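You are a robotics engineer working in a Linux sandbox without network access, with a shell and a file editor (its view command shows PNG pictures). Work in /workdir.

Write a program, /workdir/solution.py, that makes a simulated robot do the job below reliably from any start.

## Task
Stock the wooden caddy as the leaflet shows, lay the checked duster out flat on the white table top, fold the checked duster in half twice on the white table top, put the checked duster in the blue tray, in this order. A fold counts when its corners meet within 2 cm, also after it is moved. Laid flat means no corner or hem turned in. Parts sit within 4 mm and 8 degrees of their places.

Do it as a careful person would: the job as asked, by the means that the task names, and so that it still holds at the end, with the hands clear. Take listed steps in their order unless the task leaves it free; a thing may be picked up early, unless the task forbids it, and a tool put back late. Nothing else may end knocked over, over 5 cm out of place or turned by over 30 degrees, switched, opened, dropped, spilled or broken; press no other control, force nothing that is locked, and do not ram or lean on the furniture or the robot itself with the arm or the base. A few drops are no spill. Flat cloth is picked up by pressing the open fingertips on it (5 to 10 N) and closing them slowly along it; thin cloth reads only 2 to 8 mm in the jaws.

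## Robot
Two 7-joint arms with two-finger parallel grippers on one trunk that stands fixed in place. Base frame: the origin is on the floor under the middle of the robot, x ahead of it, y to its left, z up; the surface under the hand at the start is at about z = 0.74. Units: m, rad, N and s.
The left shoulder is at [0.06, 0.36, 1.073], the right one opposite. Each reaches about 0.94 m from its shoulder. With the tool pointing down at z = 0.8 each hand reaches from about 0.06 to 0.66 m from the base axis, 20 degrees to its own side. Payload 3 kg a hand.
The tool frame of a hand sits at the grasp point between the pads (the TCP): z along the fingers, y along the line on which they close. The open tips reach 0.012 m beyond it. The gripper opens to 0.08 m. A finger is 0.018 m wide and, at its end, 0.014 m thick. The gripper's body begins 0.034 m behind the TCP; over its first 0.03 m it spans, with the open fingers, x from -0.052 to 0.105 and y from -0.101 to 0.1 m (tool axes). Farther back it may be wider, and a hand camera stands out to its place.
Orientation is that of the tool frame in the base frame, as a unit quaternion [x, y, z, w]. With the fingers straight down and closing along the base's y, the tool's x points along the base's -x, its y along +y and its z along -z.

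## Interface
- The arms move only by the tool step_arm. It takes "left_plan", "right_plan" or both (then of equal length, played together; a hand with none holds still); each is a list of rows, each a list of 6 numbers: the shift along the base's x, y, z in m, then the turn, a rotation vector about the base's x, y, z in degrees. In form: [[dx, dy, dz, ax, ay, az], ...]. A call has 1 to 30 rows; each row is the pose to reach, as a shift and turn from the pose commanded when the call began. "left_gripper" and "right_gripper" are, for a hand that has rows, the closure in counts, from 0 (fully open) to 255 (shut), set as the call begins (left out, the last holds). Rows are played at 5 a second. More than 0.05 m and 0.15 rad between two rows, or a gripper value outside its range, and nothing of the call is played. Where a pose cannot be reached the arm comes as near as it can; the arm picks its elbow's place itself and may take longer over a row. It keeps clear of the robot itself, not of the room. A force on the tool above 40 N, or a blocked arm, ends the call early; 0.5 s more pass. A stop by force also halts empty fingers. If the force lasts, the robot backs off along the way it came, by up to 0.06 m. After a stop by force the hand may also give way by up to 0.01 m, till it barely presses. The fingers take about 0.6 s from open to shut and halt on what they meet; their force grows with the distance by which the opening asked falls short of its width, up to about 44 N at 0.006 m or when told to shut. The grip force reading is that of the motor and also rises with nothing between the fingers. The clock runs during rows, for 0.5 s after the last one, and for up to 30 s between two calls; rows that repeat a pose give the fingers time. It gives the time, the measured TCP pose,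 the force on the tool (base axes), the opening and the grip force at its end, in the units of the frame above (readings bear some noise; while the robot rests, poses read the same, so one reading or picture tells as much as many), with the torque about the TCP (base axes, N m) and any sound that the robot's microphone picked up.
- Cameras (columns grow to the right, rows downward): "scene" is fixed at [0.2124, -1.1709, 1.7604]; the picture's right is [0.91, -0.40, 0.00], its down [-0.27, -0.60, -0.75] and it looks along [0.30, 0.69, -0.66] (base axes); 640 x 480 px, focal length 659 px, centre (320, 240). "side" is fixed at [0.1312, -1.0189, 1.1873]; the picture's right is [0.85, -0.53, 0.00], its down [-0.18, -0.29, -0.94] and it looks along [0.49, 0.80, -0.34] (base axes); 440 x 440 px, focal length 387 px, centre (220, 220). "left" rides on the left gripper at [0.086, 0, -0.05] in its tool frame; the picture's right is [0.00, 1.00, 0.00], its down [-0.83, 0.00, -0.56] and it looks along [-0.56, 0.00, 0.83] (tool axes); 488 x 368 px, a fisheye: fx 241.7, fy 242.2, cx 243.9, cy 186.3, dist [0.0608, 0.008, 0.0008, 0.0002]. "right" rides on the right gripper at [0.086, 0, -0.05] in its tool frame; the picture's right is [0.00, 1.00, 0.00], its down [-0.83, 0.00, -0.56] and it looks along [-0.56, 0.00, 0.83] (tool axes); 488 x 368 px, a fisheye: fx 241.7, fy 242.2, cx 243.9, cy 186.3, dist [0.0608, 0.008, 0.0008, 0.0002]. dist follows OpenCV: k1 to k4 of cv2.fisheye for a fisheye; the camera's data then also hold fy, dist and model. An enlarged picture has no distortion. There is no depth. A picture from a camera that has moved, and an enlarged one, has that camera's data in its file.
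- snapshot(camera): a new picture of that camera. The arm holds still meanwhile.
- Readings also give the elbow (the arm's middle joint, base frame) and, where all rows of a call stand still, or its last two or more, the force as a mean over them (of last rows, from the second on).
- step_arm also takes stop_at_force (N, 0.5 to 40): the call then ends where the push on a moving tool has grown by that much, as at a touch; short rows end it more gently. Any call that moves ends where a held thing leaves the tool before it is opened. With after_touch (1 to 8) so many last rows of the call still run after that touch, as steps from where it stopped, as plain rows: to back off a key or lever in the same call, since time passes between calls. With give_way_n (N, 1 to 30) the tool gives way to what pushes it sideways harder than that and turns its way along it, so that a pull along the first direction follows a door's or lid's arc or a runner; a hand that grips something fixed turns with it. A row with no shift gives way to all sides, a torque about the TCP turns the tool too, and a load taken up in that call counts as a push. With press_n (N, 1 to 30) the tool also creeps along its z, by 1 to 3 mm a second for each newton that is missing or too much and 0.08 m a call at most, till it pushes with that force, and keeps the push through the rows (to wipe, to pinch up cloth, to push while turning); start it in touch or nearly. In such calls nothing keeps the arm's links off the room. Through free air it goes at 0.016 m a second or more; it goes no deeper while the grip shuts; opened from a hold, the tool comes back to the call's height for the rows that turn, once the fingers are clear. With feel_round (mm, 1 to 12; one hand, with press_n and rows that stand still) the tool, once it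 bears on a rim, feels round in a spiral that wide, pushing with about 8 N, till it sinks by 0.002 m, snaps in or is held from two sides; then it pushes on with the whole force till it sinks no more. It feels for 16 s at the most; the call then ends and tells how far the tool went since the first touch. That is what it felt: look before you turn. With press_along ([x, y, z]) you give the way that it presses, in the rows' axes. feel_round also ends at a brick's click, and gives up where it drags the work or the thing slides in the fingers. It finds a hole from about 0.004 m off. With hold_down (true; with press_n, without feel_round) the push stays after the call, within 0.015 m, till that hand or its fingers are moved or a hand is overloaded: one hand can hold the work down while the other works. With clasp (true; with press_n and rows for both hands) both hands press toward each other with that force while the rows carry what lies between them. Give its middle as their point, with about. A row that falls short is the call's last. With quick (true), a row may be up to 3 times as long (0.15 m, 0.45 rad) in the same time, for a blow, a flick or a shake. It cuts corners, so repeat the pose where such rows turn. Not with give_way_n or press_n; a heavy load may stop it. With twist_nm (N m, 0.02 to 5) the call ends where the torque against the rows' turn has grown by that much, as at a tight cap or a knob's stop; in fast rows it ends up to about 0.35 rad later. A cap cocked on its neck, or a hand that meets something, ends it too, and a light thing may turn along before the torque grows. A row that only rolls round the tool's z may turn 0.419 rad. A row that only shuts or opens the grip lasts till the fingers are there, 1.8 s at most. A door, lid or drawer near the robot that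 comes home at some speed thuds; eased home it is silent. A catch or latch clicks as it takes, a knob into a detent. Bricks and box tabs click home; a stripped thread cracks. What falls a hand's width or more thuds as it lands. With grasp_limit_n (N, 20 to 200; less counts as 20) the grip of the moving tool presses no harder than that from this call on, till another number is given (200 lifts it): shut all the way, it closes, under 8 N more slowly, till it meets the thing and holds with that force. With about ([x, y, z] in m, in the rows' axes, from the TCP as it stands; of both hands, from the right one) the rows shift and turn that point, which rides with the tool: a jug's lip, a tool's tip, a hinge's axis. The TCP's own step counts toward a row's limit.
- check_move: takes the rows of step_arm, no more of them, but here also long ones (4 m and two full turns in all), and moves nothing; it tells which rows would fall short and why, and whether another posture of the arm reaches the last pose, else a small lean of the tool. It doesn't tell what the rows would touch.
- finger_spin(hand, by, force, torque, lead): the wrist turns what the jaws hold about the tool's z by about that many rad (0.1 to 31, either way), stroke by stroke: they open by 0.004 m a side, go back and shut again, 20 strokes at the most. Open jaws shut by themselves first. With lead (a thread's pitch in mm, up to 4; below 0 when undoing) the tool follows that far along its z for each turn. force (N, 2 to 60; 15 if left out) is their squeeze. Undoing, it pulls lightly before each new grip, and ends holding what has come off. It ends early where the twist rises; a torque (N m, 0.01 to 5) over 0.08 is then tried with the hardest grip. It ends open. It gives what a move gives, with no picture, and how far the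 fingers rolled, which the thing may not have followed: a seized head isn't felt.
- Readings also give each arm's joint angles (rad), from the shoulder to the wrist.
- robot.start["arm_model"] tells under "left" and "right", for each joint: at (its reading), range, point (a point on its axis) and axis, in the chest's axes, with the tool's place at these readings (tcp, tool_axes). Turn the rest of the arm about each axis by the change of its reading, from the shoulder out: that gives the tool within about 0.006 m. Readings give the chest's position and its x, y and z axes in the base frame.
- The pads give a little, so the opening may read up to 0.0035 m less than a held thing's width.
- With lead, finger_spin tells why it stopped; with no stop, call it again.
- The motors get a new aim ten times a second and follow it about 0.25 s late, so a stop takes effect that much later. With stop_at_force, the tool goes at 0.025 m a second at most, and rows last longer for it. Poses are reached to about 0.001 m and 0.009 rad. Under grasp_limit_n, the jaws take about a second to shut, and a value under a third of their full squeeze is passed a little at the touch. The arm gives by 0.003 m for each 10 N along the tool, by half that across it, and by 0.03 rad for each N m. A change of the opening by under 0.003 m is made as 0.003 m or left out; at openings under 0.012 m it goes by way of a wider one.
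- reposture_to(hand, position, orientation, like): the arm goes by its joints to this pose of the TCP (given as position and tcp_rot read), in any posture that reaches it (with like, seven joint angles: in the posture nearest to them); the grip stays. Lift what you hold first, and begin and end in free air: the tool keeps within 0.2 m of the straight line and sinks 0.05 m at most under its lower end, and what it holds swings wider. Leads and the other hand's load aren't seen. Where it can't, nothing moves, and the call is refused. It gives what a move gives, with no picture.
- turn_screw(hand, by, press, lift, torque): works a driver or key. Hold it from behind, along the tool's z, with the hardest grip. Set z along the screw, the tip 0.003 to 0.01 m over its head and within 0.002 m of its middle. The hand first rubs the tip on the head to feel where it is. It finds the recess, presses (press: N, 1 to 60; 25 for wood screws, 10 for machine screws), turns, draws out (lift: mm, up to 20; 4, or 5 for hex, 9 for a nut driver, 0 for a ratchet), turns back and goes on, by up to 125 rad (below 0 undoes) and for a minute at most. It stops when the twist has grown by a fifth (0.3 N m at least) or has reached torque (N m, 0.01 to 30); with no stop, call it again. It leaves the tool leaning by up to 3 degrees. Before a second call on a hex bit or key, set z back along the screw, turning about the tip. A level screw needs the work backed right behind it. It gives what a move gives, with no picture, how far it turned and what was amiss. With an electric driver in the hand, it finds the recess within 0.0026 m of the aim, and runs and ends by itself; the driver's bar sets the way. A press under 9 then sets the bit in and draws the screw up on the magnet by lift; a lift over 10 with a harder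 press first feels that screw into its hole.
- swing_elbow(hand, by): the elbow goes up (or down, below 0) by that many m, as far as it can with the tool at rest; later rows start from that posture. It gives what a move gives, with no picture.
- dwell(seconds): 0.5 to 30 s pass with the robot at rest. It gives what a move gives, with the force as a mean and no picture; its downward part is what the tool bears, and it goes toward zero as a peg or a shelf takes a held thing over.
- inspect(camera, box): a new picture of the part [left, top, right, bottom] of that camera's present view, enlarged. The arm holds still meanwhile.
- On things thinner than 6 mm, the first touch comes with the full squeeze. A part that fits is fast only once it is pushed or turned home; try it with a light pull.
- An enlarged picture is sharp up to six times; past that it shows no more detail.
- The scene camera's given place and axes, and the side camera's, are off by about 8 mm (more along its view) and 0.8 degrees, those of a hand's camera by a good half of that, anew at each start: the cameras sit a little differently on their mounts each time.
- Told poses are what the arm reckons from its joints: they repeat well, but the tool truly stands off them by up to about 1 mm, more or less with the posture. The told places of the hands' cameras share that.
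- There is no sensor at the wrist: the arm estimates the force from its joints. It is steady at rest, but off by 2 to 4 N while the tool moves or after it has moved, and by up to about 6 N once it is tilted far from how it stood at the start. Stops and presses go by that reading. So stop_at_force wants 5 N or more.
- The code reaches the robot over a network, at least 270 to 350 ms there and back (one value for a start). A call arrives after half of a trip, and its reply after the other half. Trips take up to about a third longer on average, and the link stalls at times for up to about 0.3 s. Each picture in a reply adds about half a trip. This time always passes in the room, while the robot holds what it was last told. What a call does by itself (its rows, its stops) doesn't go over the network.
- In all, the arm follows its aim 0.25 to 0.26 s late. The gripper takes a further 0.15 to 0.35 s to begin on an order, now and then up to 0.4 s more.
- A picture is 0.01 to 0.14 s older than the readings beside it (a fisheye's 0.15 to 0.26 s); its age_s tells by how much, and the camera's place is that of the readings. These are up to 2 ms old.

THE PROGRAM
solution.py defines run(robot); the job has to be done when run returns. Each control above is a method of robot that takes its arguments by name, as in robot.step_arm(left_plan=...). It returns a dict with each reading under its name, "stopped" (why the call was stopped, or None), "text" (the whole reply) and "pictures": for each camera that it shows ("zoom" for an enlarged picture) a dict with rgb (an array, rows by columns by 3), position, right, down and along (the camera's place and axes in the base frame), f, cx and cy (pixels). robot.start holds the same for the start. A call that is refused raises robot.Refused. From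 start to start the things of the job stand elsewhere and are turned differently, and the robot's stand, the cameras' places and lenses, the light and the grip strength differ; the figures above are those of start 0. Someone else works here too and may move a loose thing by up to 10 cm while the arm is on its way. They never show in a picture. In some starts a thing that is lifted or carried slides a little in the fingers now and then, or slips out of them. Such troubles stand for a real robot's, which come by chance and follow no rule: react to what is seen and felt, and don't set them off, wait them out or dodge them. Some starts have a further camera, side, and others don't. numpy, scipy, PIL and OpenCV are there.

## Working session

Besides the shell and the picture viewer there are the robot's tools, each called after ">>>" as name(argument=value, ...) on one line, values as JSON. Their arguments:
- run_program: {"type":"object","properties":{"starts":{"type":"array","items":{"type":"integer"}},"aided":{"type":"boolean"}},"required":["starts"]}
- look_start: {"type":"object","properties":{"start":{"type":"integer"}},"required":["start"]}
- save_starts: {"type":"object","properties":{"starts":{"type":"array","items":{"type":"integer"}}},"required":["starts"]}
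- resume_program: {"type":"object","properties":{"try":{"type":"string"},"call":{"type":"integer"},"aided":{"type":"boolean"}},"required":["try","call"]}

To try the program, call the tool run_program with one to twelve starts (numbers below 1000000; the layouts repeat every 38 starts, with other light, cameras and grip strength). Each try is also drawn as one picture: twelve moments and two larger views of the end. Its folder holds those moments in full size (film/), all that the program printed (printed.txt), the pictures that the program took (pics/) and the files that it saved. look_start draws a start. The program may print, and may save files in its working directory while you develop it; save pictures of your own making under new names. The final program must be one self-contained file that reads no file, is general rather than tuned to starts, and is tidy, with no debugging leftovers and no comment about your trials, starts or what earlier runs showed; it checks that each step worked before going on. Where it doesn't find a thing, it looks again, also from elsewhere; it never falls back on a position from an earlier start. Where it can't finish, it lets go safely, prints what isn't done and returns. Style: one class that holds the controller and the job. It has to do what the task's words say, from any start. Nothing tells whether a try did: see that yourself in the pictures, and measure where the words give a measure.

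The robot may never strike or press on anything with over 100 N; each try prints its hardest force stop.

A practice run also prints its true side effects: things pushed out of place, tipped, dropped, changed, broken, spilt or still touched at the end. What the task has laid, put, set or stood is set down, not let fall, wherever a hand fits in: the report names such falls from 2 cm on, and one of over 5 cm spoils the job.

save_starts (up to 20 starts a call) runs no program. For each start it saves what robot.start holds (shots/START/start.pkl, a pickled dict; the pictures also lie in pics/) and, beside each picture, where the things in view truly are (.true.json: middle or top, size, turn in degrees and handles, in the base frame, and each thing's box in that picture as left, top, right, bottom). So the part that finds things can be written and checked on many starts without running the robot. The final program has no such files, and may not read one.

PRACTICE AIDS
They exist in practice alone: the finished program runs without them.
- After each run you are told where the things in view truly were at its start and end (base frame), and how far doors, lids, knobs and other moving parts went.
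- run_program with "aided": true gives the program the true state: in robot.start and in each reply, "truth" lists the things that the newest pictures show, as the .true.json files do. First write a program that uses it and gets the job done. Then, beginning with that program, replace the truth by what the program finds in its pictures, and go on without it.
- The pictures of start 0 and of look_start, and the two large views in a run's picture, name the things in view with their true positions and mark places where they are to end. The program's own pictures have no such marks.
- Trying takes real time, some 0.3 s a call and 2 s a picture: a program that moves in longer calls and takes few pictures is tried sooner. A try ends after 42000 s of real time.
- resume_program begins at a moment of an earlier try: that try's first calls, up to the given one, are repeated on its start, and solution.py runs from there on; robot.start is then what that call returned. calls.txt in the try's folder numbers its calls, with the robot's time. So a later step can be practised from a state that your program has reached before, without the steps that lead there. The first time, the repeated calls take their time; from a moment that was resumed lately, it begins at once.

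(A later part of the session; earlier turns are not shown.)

```bash
cd /workdir && awk 'length>120 && !/# dev$/ {print FILENAME":"FNR": "$0}' src/*.py | sed 's/^src.//'
```

```text
a_head.py:68: CORNER_PATS, CREASE_PATS = np.linspace((0.025, 0.025), (0.004, 0.004), 3), np.linspace((0.008, 0.145), (0.008, 0.015), 6)
b_geometry.py:354:     """Ways to take cloth with two hands, so that it hangs more open: by a hem, the more of it the better, or by tips."""
b_geometry.py:361:         holds += [Hold(3 * share - 0.2 * (k % 2) + 70 * tucks[[k, k - 3]].sum(), spots[[k, k - 3]], 0.265 + 0.1 * (k % 2), True)
b_geometry.py:366:         whole, square = np.abs(run - 2 * DUSTER_HALF).min() < 0.018 or overhangs.sum() == 1, square | (overhangs > overhangs[::-1])
b_geometry.py:483:         grips.append((abs(abs(lean) - np.arccos(np.clip(part.axis[2], -1, 1))), tool_pose([0, 0, along], 0.0, (lean, 0.0))))
c_control.py:112:         """Take the arms through free air by one of orders. Where there is no way, they draw back and try other elbows."""
c_control.py:133:             way, up = (self.flange(hand, posture[None])[0] - self.aim[hand])[:2, 3], max(CARRY_Z - self.aim[hand][2, 3], 0)
c_control.py:134:             paths[hand] = [shifted(self.aim[hand], up), shifted(self.aim[hand], up + 0.02, min(length(way), 0.08) * unit(way))]
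c_control.py:277:         tops = gap([block(self.table, TABLE_HALF, TABLE_Z), block((0, 0, 0), STAND_HALF, TABLE_Z + 0.01)], centres) - radii
d_see.py:60:         """A view of a point of the table from the hand camera that gets there best, or None. One that glares comes second."""
d_see.py:64:         for k in np.argsort(np.add(costs, [9 * (np.max(self.gains.get(hand, 1.0)) < GLARE_GAIN) for hand in hands]))[:np.isfinite(costs).sum()]:
d_see.py:168:             _, score, _, spot = cv2.minMaxLoc(cv2.blur(turned, size), np.uint8(length(raster - raster.mean((0, 1))) < 0.7))
e_parts.py:28:             marks.setdefault(part.colour, []).append(circle([*part.spot[:2], z], 0.016 if part.shape.bore else 0.006, 6))
e_parts.py:52:                 strokes += [rim([*part.spot[:2], BOARD_Z], HOLE_RADIUS), rim([DOT_X, part.spot[1], BOARD_Z], DOT_RADIUS)]
e_parts.py:68:         checks = (np.nansum(votes, 0) > 0) & within(self.table, TABLE_HALF, spots) & ~within(self.caddy, BOARD_HALF, spots)
e_parts.py:74:                          for middle, sides, turn in map(cv2.minAreaRect, np.array_split(patch[np.argsort(patch @ way)], 4))]
e_parts.py:152:         wanted, known = ([part[:2] for part in parts].count((colour, shape)) for parts in (STOCK, self.seated + self.loose))
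e_parts.py:217:         """The part, in any attitude, that best fits what enlarged views show about a spot; None if by less than least."""
e_parts.py:231:             trials = guesses[:, None] + spread * chance.normal(size=(len(guesses), 20, 6)) * (np.arange(20) > 0)[:, None]
f_stock.py:44:         strain = sum(np.maximum(np.abs(length(spots - self.arms[hand]["points"][0, :2]) - 0.55) - 0.1, 0) for hand in HANDS)
f_stock.py:55:             for (cost, grip), hand in itertools.product(grips_of(part) + makeshift_grips(part.shape) * (end == self.plan_laying), HANDS):
f_stock.py:72:             ends = [self.plan_seating] * (own is step and stands(part)) + [self.plan_standing] + [self.plan_laying] * (not stands(part))
f_stock.py:209:         """Set a held part down on the table, where the planner finds room. One that lies may roll, so it has to be sought."""
f_stock.py:220:         """After a mishap, set a part that is still held on a free spot or else back where it was picked, and open the hand."""
f_stock.py:232:         """Lower a part, just as it is held, onto the nearest spot with room that the hand gets to in a straight line."""
f_stock.py:233:         spots, here = self.on_table(np.arange(-0.22, 0.23, 0.04), np.arange(-0.54, 0.55, 0.04), [0.0])[:, :2], self.aim[hand]
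f_stock.py:262:         plan = self.cheapest(self.plan_pinches({hand: np.array([[*post, yaw, POST_Z - 0.005], [*post + shift, yaw, POST_Z + 0.025]])}, 0.046, pressed=())
g_look.py:27:         red, green, blue = np.moveaxis(np.log(sample(view, raster, cv2.GaussianBlur(view["image"], (0, 0), 1.2)) + 8), -1, 0)
g_look.py:55:                 views = [self.enlarge(view, at_height(self.duster, TABLE_Z), length(outline - self.duster).max() + 0.02)]
h_cloth.py:40:                 path = [self.reaching(hand, row[[0, 1, 3]], row[2] + flip, lean * (k < leaning)) for k, row in enumerate(track)]
h_cloth.py:77:         """Press the fingertips on the duster and slide it slowly as planned, or as far as it goes easily. Gives its turn."""
h_cloth.py:96:         self.move({hand: [way["path"][0], shifted(way["path"][1], 0.03)] for hand, way in plan.items()}, opening=opening)
h_cloth.py:129:                           shifted(self.aim[hand], HOVER, 0.025 * unit(self.aim[hand][:2, 3] - middle))] for hand in hands}, 0.025, exact=False)
h_cloth.py:138:         hands = [hand for hand in HANDS if self.opening(hand) < 0.02 or self.aim[hand][2, 3] < CARRY_Z or len(self.load[hand])]
h_cloth.py:168:         aloft = hold + (to_base(end, [-slope[0][0], 0.0, end[2]]) - hold) * [[0.0] * 3, [0.25, 0.25, 0.6], [0.6, 0.6, 1.0]]
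h_cloth.py:169:         return np.array([*([*place, PINCH_Z + up + 0.015] for place, up in zip(aloft, (rise, (rise + 2 * hang) / 3, hang))),
h_cloth.py:170:                          *([*to_base(end, [-back, 0.0, end[2]]), PINCH_Z + up] for back, up in (*slope, (0.005, low), (0.0, last)))])
h_cloth.py:185:         costs += np.exp(-room.min((1, 2)) / 0.03) * (kind != "in") + np.maximum(5 * spares, -15 * spares) * (kind != "on")
i_flat.py:75:                 rows = np.array([[0.0, 0.0, 0.0], [shift, 0.003 * side, 0.0]]) + [depth - back - TABLE_HALF[0], along, self.table[2]]
i_flat.py:91:             return sum(length(spots - spot).min() < 0.07 for spot in held) ** 2 + 6 * alike + chance * self.dice.random()
i_flat.py:107:             tips = sorted(tips_of(outline), key=lambda tip: tip[3] + doubt(tip[None, :2]) - 10 * length(tip[:2] - self.duster))
j_fold.py:16:                                 upright(at_height(self.table, TABLE_Z), self.table[2]), [0.01, 0, 0, 0, 0, 0.01], (9, 5, 3))
j_fold.py:47:         pairs = [[(back * along, side * across, np.pi / 2) for side in (1, -1)] for back in (-1, -0.6, -0.3, 0) if abs(turn) < 0.4]
j_fold.py:53:         for (rank, grip), (places, cost) in itertools.product(enumerate(grips), zip(ways, length(bows[:, 0]) - 8 * room.clip(None, 0.03))):
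j_fold.py:55:             stretch = max(length(track[:, :2] - self.arms[hand]["points"][0, :2]).max() for hand, track in tracks.items())
j_fold.py:63:         """Pat a sheet flat to the height top with the shut fingers. pats gives the spots at each corner that needs it."""
j_fold.py:67:             tracks = [np.array([[*spot, self.table[2] + turn, top + 0.032] for spot in spots]) for turn in np.arange(4) * np.pi / 4]
j_fold.py:69:                 plan = self.cheapest(self.plan_pinches({hand: track}, 0.0, pressed=()) for hand in HANDS for track in tracks)
j_fold.py:72:                 self.move({hand: [shifted(pose, down * (top - tip_height(pose, 0.014))) for pose in way["path"][1:-1] for down in (0.5, 1, 1, 0.2)]},
j_fold.py:80:         return self.on_table([-TABLE_HALF[0]], to_local(self.table, corners[1:3])[:, 1] + [-HOOK_INSET, HOOK_INSET], [0.0])
j_fold.py:95:         """Plan to hook up a sheet's near hem at the table's edge, carry it over and lay it on the far one, off by stagger.
j_fold.py:106:                 tracks[hand] = np.array([[*to_base(place, share * way + [more - draw, 0.0]), place[2], PINCH_Z + up] for share, more, up in (
j_fold.py:116:         """A place for a sheet of these half sides, its near hem just over the table's edge, at which the hands can fold it."""
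j_fold.py:130:         """Slide the duster, a sheet of these half sides, till its near hem lies just over the table's edge. Gives its corners.
j_fold.py:150:         """The pose by which a sheet's far end has strayed, as the hands see it, from where a level shift would take it."""
j_fold.py:163:         found, marks = best_place(likeness, place + grid(offsets, offsets, np.linspace(-0.15, 0.15, 7)), 0.008, 0.0005, 0.16)
j_fold.py:178:             way["path"][11:15] = shifted(way["path"][11], -extra), *(shifted(pose, 0.0, -extra * ahead) for pose in way["path"][12:15])
j_fold.py:181:         """Line a sheet up at a goal, lift its near hem with the outer fingers and shut the jaws on at least that thickness.
j_fold.py:208:         """Raise a hem a little, as planned, and see that no layer stays on the table. If one does, it is lowered again."""
j_fold.py:247:         likeness = corner_likeness(self.duster_view, [*corners[0], bearing(corners[1] - corners[0])], top, 0.0135 + slack)
j_fold.py:305:                 if min(side_gap(thing, along_sides(corners)).min() for thing in self.caddy_obstacles(None)) > 0.02 and self.plan_stow(corners, tray):
k_run.py:15:         """Lay the duster flat, fold it twice and stow it, the tray being drawn aside. After a mishap all is done anew."""
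k_run.py:25:                 self.pat_down(FOLDED_HALF[::-1], {1: CREASE_PATS, 0: CORNER_PATS, 2: CREASE_PATS, 3: CORNER_PATS}, TABLE_Z + 0.004)
```

```bash
cd /workdir && cat src/d_see.py | sed -n '1,39p;90,260p'; sed -n 350,378p src/b_geometry.py
```

```text
    # ------------------------------------------------------------ seeing

    def view_of(self, picture, camera):
        """A white-balanced picture with its camera's data, the robot's own parts blanked out as NaN."""
        image = picture["rgb"].astype(np.float32)
        if camera not in self.gains:
            pixels = image[::4, ::4].reshape(-1, 3)
            pale = pixels[pixels.min(1) > 0.72 * pixels.max(1)]
            self.gains[camera] = 170 / np.median(pale[pale[:, 0] >= np.percentile(pale[:, 0], 35)], 0)
        told = rigid(np.transpose([picture[axis] for axis in ("right", "down", "along")]), picture["position"])
        view = {"camera": camera, "told": told, "frame": told, "tool": self.pose(camera) if camera in HANDS else None,
                "focal": np.array([picture["f"], picture.get("fy", picture["f"])]),
                "centre": np.array([picture["cx"], picture["cy"]]) - 0.5, "dist": picture.get("dist"),
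                "image": image * self.gains[camera]}
        view["whole"] = view["image"].copy()
        self.remount(view)
        rows, columns = image.shape[:2]
        lines = sight_lines(view, np.stack(np.meshgrid(np.arange(1.5, columns, 4), np.arange(1.5, rows, 4)), -1))
        hidden = np.zeros(lines.shape[:2], bool)
        for hand in HANDS:
            centres, radii = self.body(hand, self.joints(hand)[None], self.opening(hand))
            offsets, radii = centres[0] - view["frame"][:3, 3], 1.15 * radii + 0.003
            apart = length(offsets) > np.maximum(1.2 * radii, 0.06)
            widths = np.sqrt(1 - (radii[apart] / length(offsets[apart])) ** 2)
            hidden |= (lines @ unit(offsets[apart]).T > widths).any(-1)
        hidden = cv2.resize(hidden.astype(np.uint8), (columns, rows), interpolation=cv2.INTER_NEAREST)
        blank = ndimage.binary_dilation(ndimage.binary_erosion(image.max(-1) == 0, iterations=2), iterations=6)
        view["image"][(hidden > 0) | blank] = np.nan
        return view

    def remount(self, view):
        """Set a hand camera's view to where that camera is known to sit."""
        if view["tool"] is not None:
            view["frame"] = view["tool"] @ self.mount[view["camera"]] @ np.linalg.inv(view["tool"]) @ view["told"]

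    def look(self, camera):
        """A new view from a camera."""
        return self.view_of(self.order("snapshot", camera=camera)["pictures"][camera], camera)

            good = (found[:, 0] > 0) & (length(back - first)[:, 0] < 0.3)
            good &= ndimage.map_coordinates(seen, there[:, 0, ::-1].T, order=0) > 0
            tracks.append(np.where(good[:, None], there[:, 0], np.nan))
        tracks = np.array(tracks)
        tracks = tracks[:, np.isfinite(tracks[..., 0]).sum(0) >= 3]
        return np.array([project(view, at_height(raster[0, 0, :2] + step * track, level))
                         for view, track in zip(views, tracks)])

    def fit_mount(self, hand, views, pixels):
        """Shift and turn a hand's camera till its sight lines to each feature meet. Gives their median miss."""
        seen = np.isfinite(pixels[..., 0])

        def misses(change):
            turn = Rotation.from_rotvec(change[3:]).as_matrix()
            self.mount[hand] = rigid(turn, change[:3] + CAMERA_SEAT - turn @ CAMERA_SEAT)
            for view in views:
                self.remount(view)
            lines = np.array([sight_lines(view, np.nan_to_num(row)) for view, row in zip(views, pixels)])
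            eyes = np.array([view["frame"][:3, 3] for view in views])[:, None, :, None]
            across = (np.eye(3) - lines[..., None] * lines[..., None, :]) * seen[..., None, None]
            points = np.linalg.solve(across.sum(0) + 1e-9 * np.eye(3), (across @ eyes).sum(0))
            return (across @ unit((points - eyes)[..., 0])[..., None])[..., 0][seen]

        best = least_squares(lambda change: np.r_[misses(change).ravel(), 0.2 * change], np.zeros(6),
                             loss="cauchy", f_scale=0.001, x_scale=0.005, diff_step=None, max_nfev=30)
        return np.median(length(misses(best.x)))

    def calibrate(self, hand, centre):
        """Learn how a hand's camera sits on its mount, by turning it over the things about a centre."""
        ahead = unit(centre - self.arms[hand]["points"][0, :2])
        views = []
        for k, (turn, pitch, roll) in enumerate(((0.0, -0.15, 0.0), (0.0, -0.6, 0.0), (-0.6, -0.2, 0.45),
                                                 (-1.5, 0.0, 0.15), (0.0, 0.3, 0.0), (0.6, -0.2, -0.45),
                                                 (1.5, 0.0, -0.15))):
            choices = []
            for share, back in grid([1.0, 0.8, 0.6, 0.4], [0.07, 0.1, 0.14]):
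                eye = at_height(centre - back * ahead + 0.03 * min(k, 1) * heading(2.4 * k), TABLE_Z + 0.29)
                choices.append((10 * back - 3 * share, [camera_pose(eye, bearing(ahead) + share * turn,
                                                                    share * (pitch * ahead + roll * leftward(ahead)))]))
            plan = self.plan({hand: choices}, margin=0.045)
            if plan is not None:
                self.take_up(plan)
                views.append(self.look(hand))
        self.saved[hand] = (views, centre)  # dev
        if len(views) < 4 or self.fit_mount(hand, views, self.track_features(views, centre)) > 0.004:
            self.mount[hand] = np.eye(4)
            return False
        return True

    @staticmethod
    def fit_outline(views, feature, corners, places, step, finest=0.005):
        """The place at which a flat shape stands out best from its surroundings in a feature.

        The search begins at places, about step apart. Gives the place and each side's contrast.
        """
        images = [feature(view["image"]) for view in views]
        sides = np.roll(corners, -1, 0) - corners
        edge = corners[:, None] + np.linspace(0.05, 0.95, 12)[:, None] * sides[:, None]
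        inward = unit(np.roll(sides, -1, 0))[:, None]

        def contrast(places, blur):
            inner, outer = (to_base(places[:, None, None], edge + way * blur * inward) for way in (1, -1))
            steps = np.array([sample(view, inner, image) - sample(view, outer, image)
                              for view, image in zip(views, images)])
            return np.nansum(np.clip(steps / 0.4, -1, 1), (0, 3)) / (np.isfinite(steps).sum((0, 3)) + 4)

        return best_place(contrast, places, step, finest, length(corners[:, :2]).max())

    def find_table(self, views, finest):
        """Find the table as the largest light area. Tells whether its edges bear that out."""
        step = 0.01
        raster = level_grid((0.7, 0.0), 1.5, step, TABLE_Z)
        light = [np.clip(4 * (lightness(sample(view, raster)) - 4.4), -2, 1) for view in views]
        votes = np.nan_to_num(np.fmin.reduce(light), nan=0.1).astype(np.float32)
        middle, size = (len(raster) - 1) / 2, tuple(np.round(2 * TABLE_HALF / step).astype(int).tolist())
        guesses = []
        for yaw in np.arange(-0.9, 0.9, 0.03):
            turned = cv2.warpAffine(votes, cv2.getRotationMatrix2D((middle, middle), np.degrees(yaw), 1), votes.shape)
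            _, score, _, spot = cv2.minMaxLoc(cv2.blur(turned, size), np.uint8(length(raster - raster.mean((0, 1))) < 0.7))
            guesses.append((score, *to_base((0.7, 0.0, yaw), step * (np.array(spot) - middle)), yaw))
        places = max(guesses)[1:] + grid(*[np.linspace(-0.06, 0.06, 7)] * 3)
        top = at_height(rectangle(TABLE_HALF), TABLE_Z)
        self.table, contrast = self.fit_outline(views, lightness, top, places, 0.03, finest)
        self.contrast = contrast  # dev
        return max(contrast[0], contrast[2]) > 0.15 and contrast[1] + contrast[3] > 0.5

    @staticmethod
    def leaflet_card():
        """The corners of the leaflet's leaning card, in the frame of its foot."""
        return at_height(rectangle((LEAFLET_SETBACK / 2, LEAFLET_HALF_WIDTH)) + [LEAFLET_SETBACK / 2, 0],
                         TABLE_Z + LEAFLET_HEIGHT * np.array([1, 0, 0, 1]))

    def find_leaflet(self, views):
        """Find the leaflet; if it is not made out, all the back of the table is avoided."""
        places = self.on_table(np.arange(0.04, 0.18, 0.015), np.arange(-0.5, 0.5, 0.015), np.arange(-0.3, 0.31, 0.075))
        place, contrast = self.fit_outline(views, lightness, self.leaflet_card(), places, 0.012)
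        self.contrast = contrast  # dev
        self.leaflet = place if contrast.sum() > 0.5 else None

    def find_tray(self, views):
        """Find the tray by its rim. Tells whether it was seen."""
        rim = at_height(rectangle(TRAY_HALF), TABLE_Z + TRAY_HEIGHT)
        places = self.on_table(np.arange(-0.27, 0.28, 0.03), np.arange(-0.6, 0.61, 0.03), np.arange(-1.5, 1.6, 0.2))
        place, contrast = self.fit_outline(views, blueness, rim, places, 0.03)
        self.contrast = contrast  # dev
        if contrast.sum() > 1:
            self.tray = place
        return contrast.sum() > 1

    def on_table(self, depths, widths, yaws):
        """A raster of places given in the table's frame, in the base frame."""
        return to_base(self.table, grid(depths, widths, yaws)) + [0, 0, self.table[2]]

    def busiest_spot(self, hand, views):
        """The spot in easy reach of a hand about which the views show the most coloured detail."""
        raster = level_grid(self.table, 0.75, 0.005, TABLE_Z + 0.02)
        local = to_local(self.table, raster)
        inside = (np.abs(local) < TABLE_HALF - 0.03).all(-1) & (local[..., 0] < 0.05)
        detail = []
        for view in views:
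            picture = sample(view, raster)
            warmth = np.maximum(picture[..., 0] - picture[..., 2], 0)
            detail.append(np.nan_to_num(np.hypot(*np.gradient(warmth)), nan=-1.0))
        busy = ndimage.gaussian_filter(np.clip(np.max(detail, 0), 0, 30) * inside, 14)
        distance = length(raster[..., :2] - self.arms[hand]["points"][0, :2])
        ease = np.exp(-((distance - 0.52) / 0.2) ** 2) * (local[..., 1] < TABLE_HALF[1] - 0.3) * (local[..., 0] < -0.1)
        return raster[np.unravel_index(np.argmax(busy * ease), busy.shape)][:2]

    def survey(self, offset=0.0):
        """Views from above of the whole front of the table; an offset gives other viewpoints."""
        views = [self.look_at(to_base(self.table, [-0.12 + offset, along - abs(offset)]), 0.36, margin=0.04)
                 for along in (-0.38, -0.05, 0.22, 0.48)]
        return [view for view in views if view is not None]

    def take_stock(self, views):
        """Find the tray, the caddy and the loose parts in views of the whole table."""
        self.find_tray(views)
        self.find_caddy(views, self.on_table(np.arange(-0.28, 0.2, 0.02), np.arange(-0.6, 0.6, 0.02),
                                             np.arange(0, 2 * np.pi, 0.2)))
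        if self.tray is None or self.caddy is None:
            raise RuntimeError("the tray or the caddy was not found")
        self.fit_caddy(min(views, key=lambda view: length(view["frame"][:2, 3] - self.caddy[:2])))
        self.find_heap(views)
        self.find_parts(views)

    def get_bearings(self):
        """Find the furniture, calibrate the hand cameras and find the things of the job."""
        views = [self.view_of(picture, camera) for camera, picture in self.robot.start["pictures"].items()]
        if not self.find_table(views, 0.02):
            raise RuntimeError("the table was not found")
        for hand in HANDS:
            self.park(hand)
        self.gains.clear()
        for hand in HANDS:
            self.calibrate(hand, self.busiest_spot(hand, [view for view in views if view["camera"] in HANDS]))
        for offset in (0.0, 0.05, -0.05):
            overview = self.survey(offset)
            self.find_table(overview, 0.004)
            self.find_leaflet(overview + [self.look("scene")])
            with suppress(RuntimeError):
                self.take_stock(overview)
                return
        raise RuntimeError("the tray or the caddy was not found")
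    return cv2.contourArea(np.float32(outline)) / np.prod(2 * DUSTER_HALF)


def holds_of(view, outline, marks, table):
    """Ways to take cloth with two hands, so that it hangs more open: by a hem, the more of it the better, or by tips."""
    holds, share = [], share_open(outline)
    opened = share > 0.7 and within(table, TABLE_HALF + 0.002, outline).mean() > 0.9
    corners = corners_of(outline, DUSTER_HALF) if opened and share > 0.85 else rectangle(DUSTER_HALF)
    if opened and share > 0.96 * min(share_open(corners), 1):
        tucks = (length(outline - corners[:, None]).min(1) - 0.007).clip(0, 0.015)
        spots = corners + INSET * sum(unit(np.roll(corners, way, 0) - corners) for way in (1, -1))
        holds += [Hold(3 * share - 0.2 * (k % 2) + 70 * tucks[[k, k - 3]].sum(), spots[[k, k - 3]], 0.265 + 0.1 * (k % 2), True)
                  for k in range(4)]
    for points, square in hems_of(outline, marks):
        run = length(np.diff(points[::5], axis=0)).sum() + 0.014
        overhangs = ~within(table, TABLE_HALF - 0.008, points[[0, -1]])
        whole, square = np.abs(run - 2 * DUSTER_HALF).min() < 0.018 or overhangs.sum() == 1, square | (overhangs > overhangs[::-1])
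        merit, square = 0.3 + 2.5 * run + 0.6 * square.sum() + 0.5 * whole, square & (whole or not square.all())
        spare = length(points[0] - points[-1]) - NARROWEST - INSET * square.sum()
        insets = np.where(square, INSET, min(spare / max(2 - square.sum(), 1), 0.055))
        if spare > 0 and insets.min() > 0.006 and not overhangs.all():
            ends = [way[int(inset / 0.002) - 2:][:16] for way, inset in zip((points, points[::-1]), insets)]
            spots = [end[0] + side * INSET * unit(leftward(end[-1] - end[0])) for end, side in zip(ends, (1, -1))]
            hang = np.interp(run, [0.3, 0.33, 0.34, 0.4], [0.365, 0.365, 0.29, 0.265])
            holds.append(Hold(merit, np.array(spots), hang, opened and run > 0.295))
    for pair in itertools.combinations(tips_of(outline), 2):
        spots = np.array([to_base(tip[:3], [-0.04, 0.0]) for tip in pair])
        aside = (outline - pair[0][:2]) @ unit(leftward(pair[1] - pair[0]))
        span, overlap = length(spots[0] - spots[1]), min(aside.max(), -aside.min())
```

```bash
cd /workdir && cat src/e_parts.py
```

```text
    # ------------------------------------------------------------ seeing the caddy and its parts

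    def caddy_obstacles(self, without=None):
        """The caddy, the parts and the crumpled duster, which yields about the part left out, as obstacles.

        Till the caddy is found, the whole table counts as that high.
        """
        if self.caddy is None:
            return [block(self.table, TABLE_HALF, POST_Z)]
        heap = np.array(self.heap)
        for cloth in heap if without is not None else ():
            cloth[5] -= max(without.shape.radius + 0.012 - side_gap(cloth, middle_of(without)), 0)
        return [block(self.caddy, BOARD_HALF, BOARD_Z),
                block([*to_base(self.caddy, POST_XY), 0.0], (0, 0), POST_Z, POST_RADIUS),
                *(block([*to_base(self.caddy, part.spot)[:2], 0.0], (0, 0), PEG_Z, PEG_RADIUS)
                  for part in STOCK if part.shape is SPOOL),
                *(block_of(part) for part in self.loose + self.in_caddy() if part is not without), *heap]

    def in_caddy(self):
        """The parts that are seated, with their spots in the base frame."""
        return [part._replace(spot=to_base(self.caddy, part.spot)) for part in self.seated]

    def find_caddy(self, views, places):
        """Find the caddy by its pattern of colours, searching from places. Tells whether it was seen."""
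        marks = {"amber": [at_height(grid([-0.06, 0.0, 0.06], [-0.118, -0.06, 0.005, 0.063, 0.118]), BOARD_Z)]}
        for part in STOCK[:-3]:
            z = part.spot[2] + part.shape.height if part in self.seated else (part.spot[2] + BOARD_Z) / 2
            marks.setdefault(part.colour, []).append(circle([*part.spot[:2], z], 0.016 if part.shape.bore else 0.006, 6))
        layers = [(view, tint(view["image"], colour), np.vstack(points))
                  for colour, points in marks.items() for view in views if colour != "white"]

        def likeness(places, _):
            found = np.hstack([sample(view, to_base(places[:, None], points), image) for view, image, points in layers])
            return np.nansum(found, 1, keepdims=True) / np.maximum(np.isfinite(found).sum(1, keepdims=True), 35)

        place, marks = best_place(likeness, places, 0.016, 0.003, BOARD_HALF[1])
        self.contrast = marks  # dev
        if marks[0] > 0.5:
            self.caddy = place
        return marks[0] > 0.5

    def fit_caddy(self, view):
        """The caddy's exact pose in a view, or None if it is not seen about where it stood."""
        outline = along_sides(at_height(rectangle(BOARD_HALF), BOARD_Z))
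        strokes = [np.stack([outline[:-4], outline[4:]], 1), rim([*POST_XY, POST_Z], POST_RADIUS - 0.0025, 20)]
        for part in STOCK[:-3]:
            if part in self.seated:
                strokes.append(rim(np.add(part.spot, [0, 0, part.shape.height]), part.shape.radius))
            elif part.shape is SPOOL:
                strokes.append(rim(part.spot, DISC_RADIUS))
            else:
                strokes += [rim([*part.spot[:2], BOARD_Z], HOLE_RADIUS), rim([DOT_X, part.spot[1], BOARD_Z], DOT_RADIUS)]
        start = upright([*self.caddy[:2], 0.0], self.caddy[2])
        pose, share = fit_edges(view, np.vstack(strokes), start, (0.005, 0.005, 0, 0, 0, 0.05))
        self.share = share  # dev
        if share < 0.35:
            return None
        self.caddy = np.array([*pose[:2, 3], bearing(pose[:2, 0])])
        return pose

    def find_heap(self, views):
        """Find the crumpled duster, as the largest patch of reddish checks, and keep it as an obstacle."""
        spots = level_grid(self.table, 0.78, 0.004, TABLE_Z + 0.02)
        votes = []
        for view in views:
            vote = sample(view, spots, reddish(view["image"]) * ~self.on_leaflet(view))
            votes.append(np.where(unit(view["frame"][:3, 3] - spots)[..., 2] > 0.65, vote - 0.4, np.nan))
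        checks = (np.nansum(votes, 0) > 0) & within(self.table, TABLE_HALF, spots) & ~within(self.caddy, BOARD_HALF, spots)
        patches, count = ndimage.label(ndimage.binary_closing(checks, iterations=2))
        if count:
            patch = np.float32(spots[patches == 1 + np.bincount(patches.ravel())[1:].argmax(), :2])
            self.duster, way = line_through(patch)
            self.heap = [block([*middle, np.radians(turn)], np.array(sides) / 2 - 0.01, HEAP_Z, 0.016)
                         for middle, sides, turn in map(cv2.minAreaRect, np.array_split(patch[np.argsort(patch @ way)], 4))]

    def accounted_for(self, view, colour):
        """The pixels of a view where things already known may show a colour."""
        hulls = [hull_of(part) for part in self.loose + self.in_caddy() if colour in (part.colour, "white")]
        for part in STOCK:
            if part.colour == colour and part.shape is not ROLL:
                radius = DISC_RADIUS if part.shape is SPOOL else HOLE_RADIUS
                hulls.append(circle(to_base(self.caddy, [*part.spot[:2], BOARD_Z]), radius + 0.002))
            if part[:2] == (colour, POT):
                hulls.append(circle(to_base(self.caddy, [DOT_X, part.spot[1], BOARD_Z]), DOT_RADIUS + 0.002))
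        if colour == "amber":
            hulls += [hull_of_block(wood) for wood in self.caddy_obstacles()[:6]]
        if colour == "blue":
            hulls.append(hull_of_block(block(self.tray, TRAY_HALF, TABLE_Z + TRAY_HEIGHT), 0.005))
        if colour in ("red", "white"):
            hulls += map(hull_of_block, self.heap)
        beyond_table = colour in ("blue", "white") and ~within(self.table, TABLE_HALF - 0.006, ground(view))
        return covered(view, hulls) | beyond_table

    def on_leaflet(self, view):
        """The pixels of a view that the leaflet takes up."""
        return covered(view, [] if self.leaflet is None else [to_base(self.leaflet, along_sides(self.leaflet_card()))])

    def part_marks(self, view, raster, colour, shape):
        """How well a view bears out that a part's top lies at each point of a 2 mm raster; NaN if it cannot tell."""
        share = tint(view["image"], colour) * (colour == "white" or ~self.accounted_for(view, colour))
        layers = np.dstack([share, view["image"].max(-1), self.on_leaflet(view)])
        share, value, on_card = np.moveaxis(np.nan_to_num(sample(view, raster, layers), nan=-1.0), -1, 0)
        usable = (value >= 0) & (unit(view["frame"][:3, 3] - raster)[..., 2] > 0.55)
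        if self.leaflet is not None:
            usable &= (on_card <= 0) | (to_local(self.leaflet, raster)[..., 0] < 0.01)
        radius, bore = shape.radius / 0.002, shape.bore / 0.002
        face = (bore + 1 if bore else -1, radius - 1)
        light = np.maximum(ring_mean(value, *face), 1)
        if colour == "white":
            beyond = np.clip((ring_mean(value, radius + 1, radius + 3) / light - 0.8) / 0.3, 0, 1)
        else:
            beyond = ring_mean(share, radius + 1, radius + 3)
        if shape is SPOOL:
            middle = np.clip(1.5 * ring_mean(value, -1, bore - 1) / light - 0.6, 0, 1)
        else:
            middle = ring_mean(share, -1, bore - 1) if bore else np.abs(ring_mean(value, -1, 2) / light - 1)
        usable = ring_mean(np.float32(usable), -1, radius + 2) > 0.98
        usable &= within(self.table, TABLE_HALF - 0.005, raster) & ~within(self.caddy, BOARD_HALF, raster)
        return np.where(usable, ring_mean(share, *face) - 0.6 * beyond - 1.2 * middle, np.nan)

    def find_parts(self, views):
        """Bring the list of standing parts up to date, as far as views show the table."""
        eyes = np.array([view["frame"][:3, 3] for view in views])
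        reach = 1.4 * (eyes[:, 2:] - TABLE_Z) + 0.02
        low = np.clip((to_local(self.table, eyes) - reach).min(0), -TABLE_HALF - 0.05, TABLE_HALF - 0.1)
        high = np.clip((to_local(self.table, eyes) + reach).max(0), low + 0.1, TABLE_HALF + 0.03)
        spots = to_base(self.table, np.stack(np.meshgrid(*map(np.arange, low, high, (0.002, 0.002))), -1))
        for colour, shape in dict.fromkeys(part[:2] for part in STOCK):
            before = [part for part in self.loose if part[:2] == (colour, shape) and stands(part)]
            self.loose = [part for part in self.loose if part[:2] != (colour, shape) or not stands(part)]
            wanted = self.missing(colour, shape)
            if wanted <= 0:
                continue
            raster = at_height(spots, TABLE_Z + shape.height)
            marks = np.array([self.part_marks(view, raster, colour, shape) for view in views])
            weights = length(eyes[:, None, None] - raster) ** -6 * np.isfinite(marks)
            marks, seen = np.nansum(marks * weights, 0) / (weights.sum(0) + 1e-9), spots[weights.any(0)]
            found = []
            while len(found) < wanted and marks.max() > 0.6:
                peak = np.unravel_index(marks.argmax(), marks.shape)
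                pose, _ = self.fit_part(views[weights[(..., *peak)].argmax()], shape,
                                        upright(at_height(spots[peak], TABLE_Z)), (0.003, 0.003, 0, 0, 0, 0))
                self.marks = getattr(self, "marks", []) + [round(float(marks.max()), 2)]  # dev
                found.append(Part(colour, shape, pose[:3, 3]))
                marks[length(spots - spots[peak]) < 1.8 * shape.radius] = 0
            found += [part for part in before if (length(seen - part.spot[:2]) < 0.008).sum() < 45
                      and all(length(part.spot - new.spot) > 0.03 for new in found)]
            self.loose += found[:wanted]

    def missing(self, colour, shape):
        """How many parts of a sort are neither seated nor known to be anywhere else."""
        wanted, known = ([part[:2] for part in parts].count((colour, shape)) for parts in (STOCK, self.seated + self.loose))
        return wanted - known

    @staticmethod
    def fit_part(view, shape, pose, freedom, reaches=(4, 2.5, 2)):
        """The exact pose of a part whose foot is about at pose, and how well its edges bear that out."""
        eye = transform(np.linalg.inv(pose), view["frame"][:3, 3])
        foot = rim([0, 0, shape.rims[0][1]], shape.rims[0][0], 90)
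        strokes = [foot[unit(foot[:, 0, :2]) @ eye[:2] > shape.radius + 0.3 * length(eye[:2])],
                   rim([0, 0, shape.height], shape.radius, 60)]
        strokes += [rim([0, 0, shape.height], shape.bore, 20)] if shape.bore else []
        return fit_edges(view, np.vstack(strokes), pose, freedom, reaches)

    def stray_signs(self, view, colour):
        """From 0 to 1 for each pixel: whether it shows a thing of a colour that is not accounted for.

        A white spool is told from the table by its ridges.
        """
        image, known = view["image"], self.accounted_for(view, colour)
        signs = np.nan_to_num(tint(image, colour))
        if colour == "amber":
            known &= covered(view, map(hull_of, self.loose + self.in_caddy())) | (image[..., 2] > 0.38 * image[..., 0])
        if colour == "white":
            grey = np.log(view["whole"].mean(-1) + 20)
            detail = np.abs(cv2.GaussianBlur(grey, (0, 0), 0.6) - cv2.GaussianBlur(grey, (0, 0), 1.5))
            neutral = np.ptp(image, axis=-1) < 0.16 * image.max(-1) + 6
            edges = np.uint8((detail > 0.02) & ndimage.minimum_filter(neutral & ~known, 7))
            backdrop = covered(view, [to_base(place, along_sides(at_height(rectangle(half - 0.004), z)))
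                                      for place, half, z in ((self.caddy, BOARD_HALF, BOARD_Z),
                                                             (self.tray, TRAY_HALF - 0.008, TABLE_Z))])
            signs = np.float32((cv2.morphologyEx(edges, cv2.MORPH_CLOSE, disc(6)) > 0) | (backdrop & neutral))
        return signs * ~(known | ndimage.maximum_filter(self.on_leaflet(view), round(0.035 * view["focal"][0])))

    def stray_spots(self, views, colour):
        """The likeliest spots of a thing of a colour that is not accounted for, the best first."""
        spots = level_grid(self.table, 0.78, 0.004, TABLE_Z + 0.028)
        signs = []
        for view in views:
            layers = np.dstack([self.stray_signs(view, colour), view["image"][..., 0]])
            sign, seen = np.moveaxis(sample(view, spots, layers), -1, 0)
            signs.append(np.where(np.isfinite(seen) & (unit(view["frame"][:3, 3] - spots)[..., 2] > 0.6), sign, np.nan))
        marks = ring_mean(np.nansum(signs, 0) / np.maximum(np.isfinite(signs).sum(0), 1), -1, 5)
        marks *= within(self.table, TABLE_HALF, spots)
        found = []
        while len(found) < 2 and marks.max() > 0.25:
            found.append(spots[np.unravel_index(marks.argmax(), marks.shape)])
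            print("  stray spot", found[-1], marks.max())  # dev
            marks[length(spots - found[-1]) < 0.05] = 0
        return found

    def silhouette(self, view, colour, spot):
        """An enlarged view at a quarter of its size: 1 on the stray part about a spot, -1 off it, else about 0."""
        signs = ndimage.binary_opening(self.stray_signs(view, colour) > 0.5, iterations=10)
        blobs, count = ndimage.label(ndimage.maximum_filter(signs, 80))
        inside = np.zeros(signs.shape, np.uint8)
        if count:
            signs &= blobs == np.bincount(blobs[signs]).argmax()
            cv2.fillConvexPoly(inside, cv2.convexHull(cv2.findNonZero(np.uint8(signs))), 1)
        in_front = [hull_of_block(thing) for thing in self.caddy_obstacles()[1:]
                    if length(thing[:2] - view["frame"][:2, 3]) < length(spot[:2] - view["frame"][:2, 3])]
        unsure = covered(view, in_front) | self.on_leaflet(view) | np.isnan(view["image"][..., 0])
        layer = np.where(inside, 1.0, np.where(unsure | self.accounted_for(view, colour), -0.05, -1.0))
        return cv2.resize(layer, None, fx=0.25, fy=0.25, interpolation=cv2.INTER_AREA)

    def fit_stray(self, views, step, spot, least):
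        """The part, in any attitude, that best fits what enlarged views show about a spot; None if by less than least."""
        if step.colour == "white":
            match, layers = ridge_match, [edge_ways(view["image"]) for view in views]
        else:
            match, layers = outline_match, [self.silhouette(view, step.colour, spot) for view in views]

        def parts(guesses):
            axis = unit(guesses[..., 3:])
            return Part(step.colour, step.shape, guesses[..., :3] - axis * step.shape.height / 2, axis)

        chance = np.random.default_rng(0)
        axes = [(0, 0, 1), (0, 0, -1), *circle([0, 0, 0], 1, 12), *circle([0, 0, 1], 1, 6), *circle([0, 0, -1], 1, 6)]
        guesses = np.hstack([np.tile(spot, (len(axes), 1)), 0.03 * unit(axes)])
        for spread in np.geomspace(0.008, 0.0003, 30):
            trials = guesses[:, None] + spread * chance.normal(size=(len(guesses), 20, 6)) * (np.arange(20) > 0)[:, None]
            marks = match(views, layers, parts(np.concatenate(trials))).reshape(len(guesses), -1)
            order = np.argsort(-marks.max(1))[:max(len(guesses) - 1, 4)]
            guesses = trials[order, marks.argmax(1)[order]]
        part = parts(guesses[0])
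        print("  stray", middle_of(part), part.axis, marks.max(1)[order])  # dev
        if marks.max() < least or hull_of(part, 0.0)[:, 2].min() < TABLE_Z - 0.008:
            return None
        return flipped(part) if step.shape.bore and part.axis[2] < 0 else part

    def examine(self, step, spot, least):
        """Look closely from several sides at a stray part about a spot. Gives it as it lies, or None."""
        outward, views = bearing(spot[:2]), []
        for turn, slant in ((0.0, 0.15), (-1.1, 0.7), (0.9, 0.7)):
            view = self.look_at(spot, 0.21, yaw=outward + turn, slant=slant)
            if view is not None:
                views.append(self.enlarge(view, spot, 0.06))
        self.note_stray(views, step, spot)  # dev
        part = self.fit_stray(views, step, spot, least) if len(views) > 1 else None
        if part is None or hull_of(part, 0.0)[:, 2].min() > TABLE_Z + 0.0035 or 0.15 < abs(part.axis[2]) < 0.98:
            return part
        axis = unit(part.axis * ([0, 0, 1] if abs(part.axis[2]) > 0.5 else [1, 1, 0]))
        middle = at_height(middle_of(part), TABLE_Z + (part.shape.height / 2 if axis[2] else part.shape.radius))
        return part._replace(spot=middle - axis * part.shape.height / 2, axis=axis)
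```

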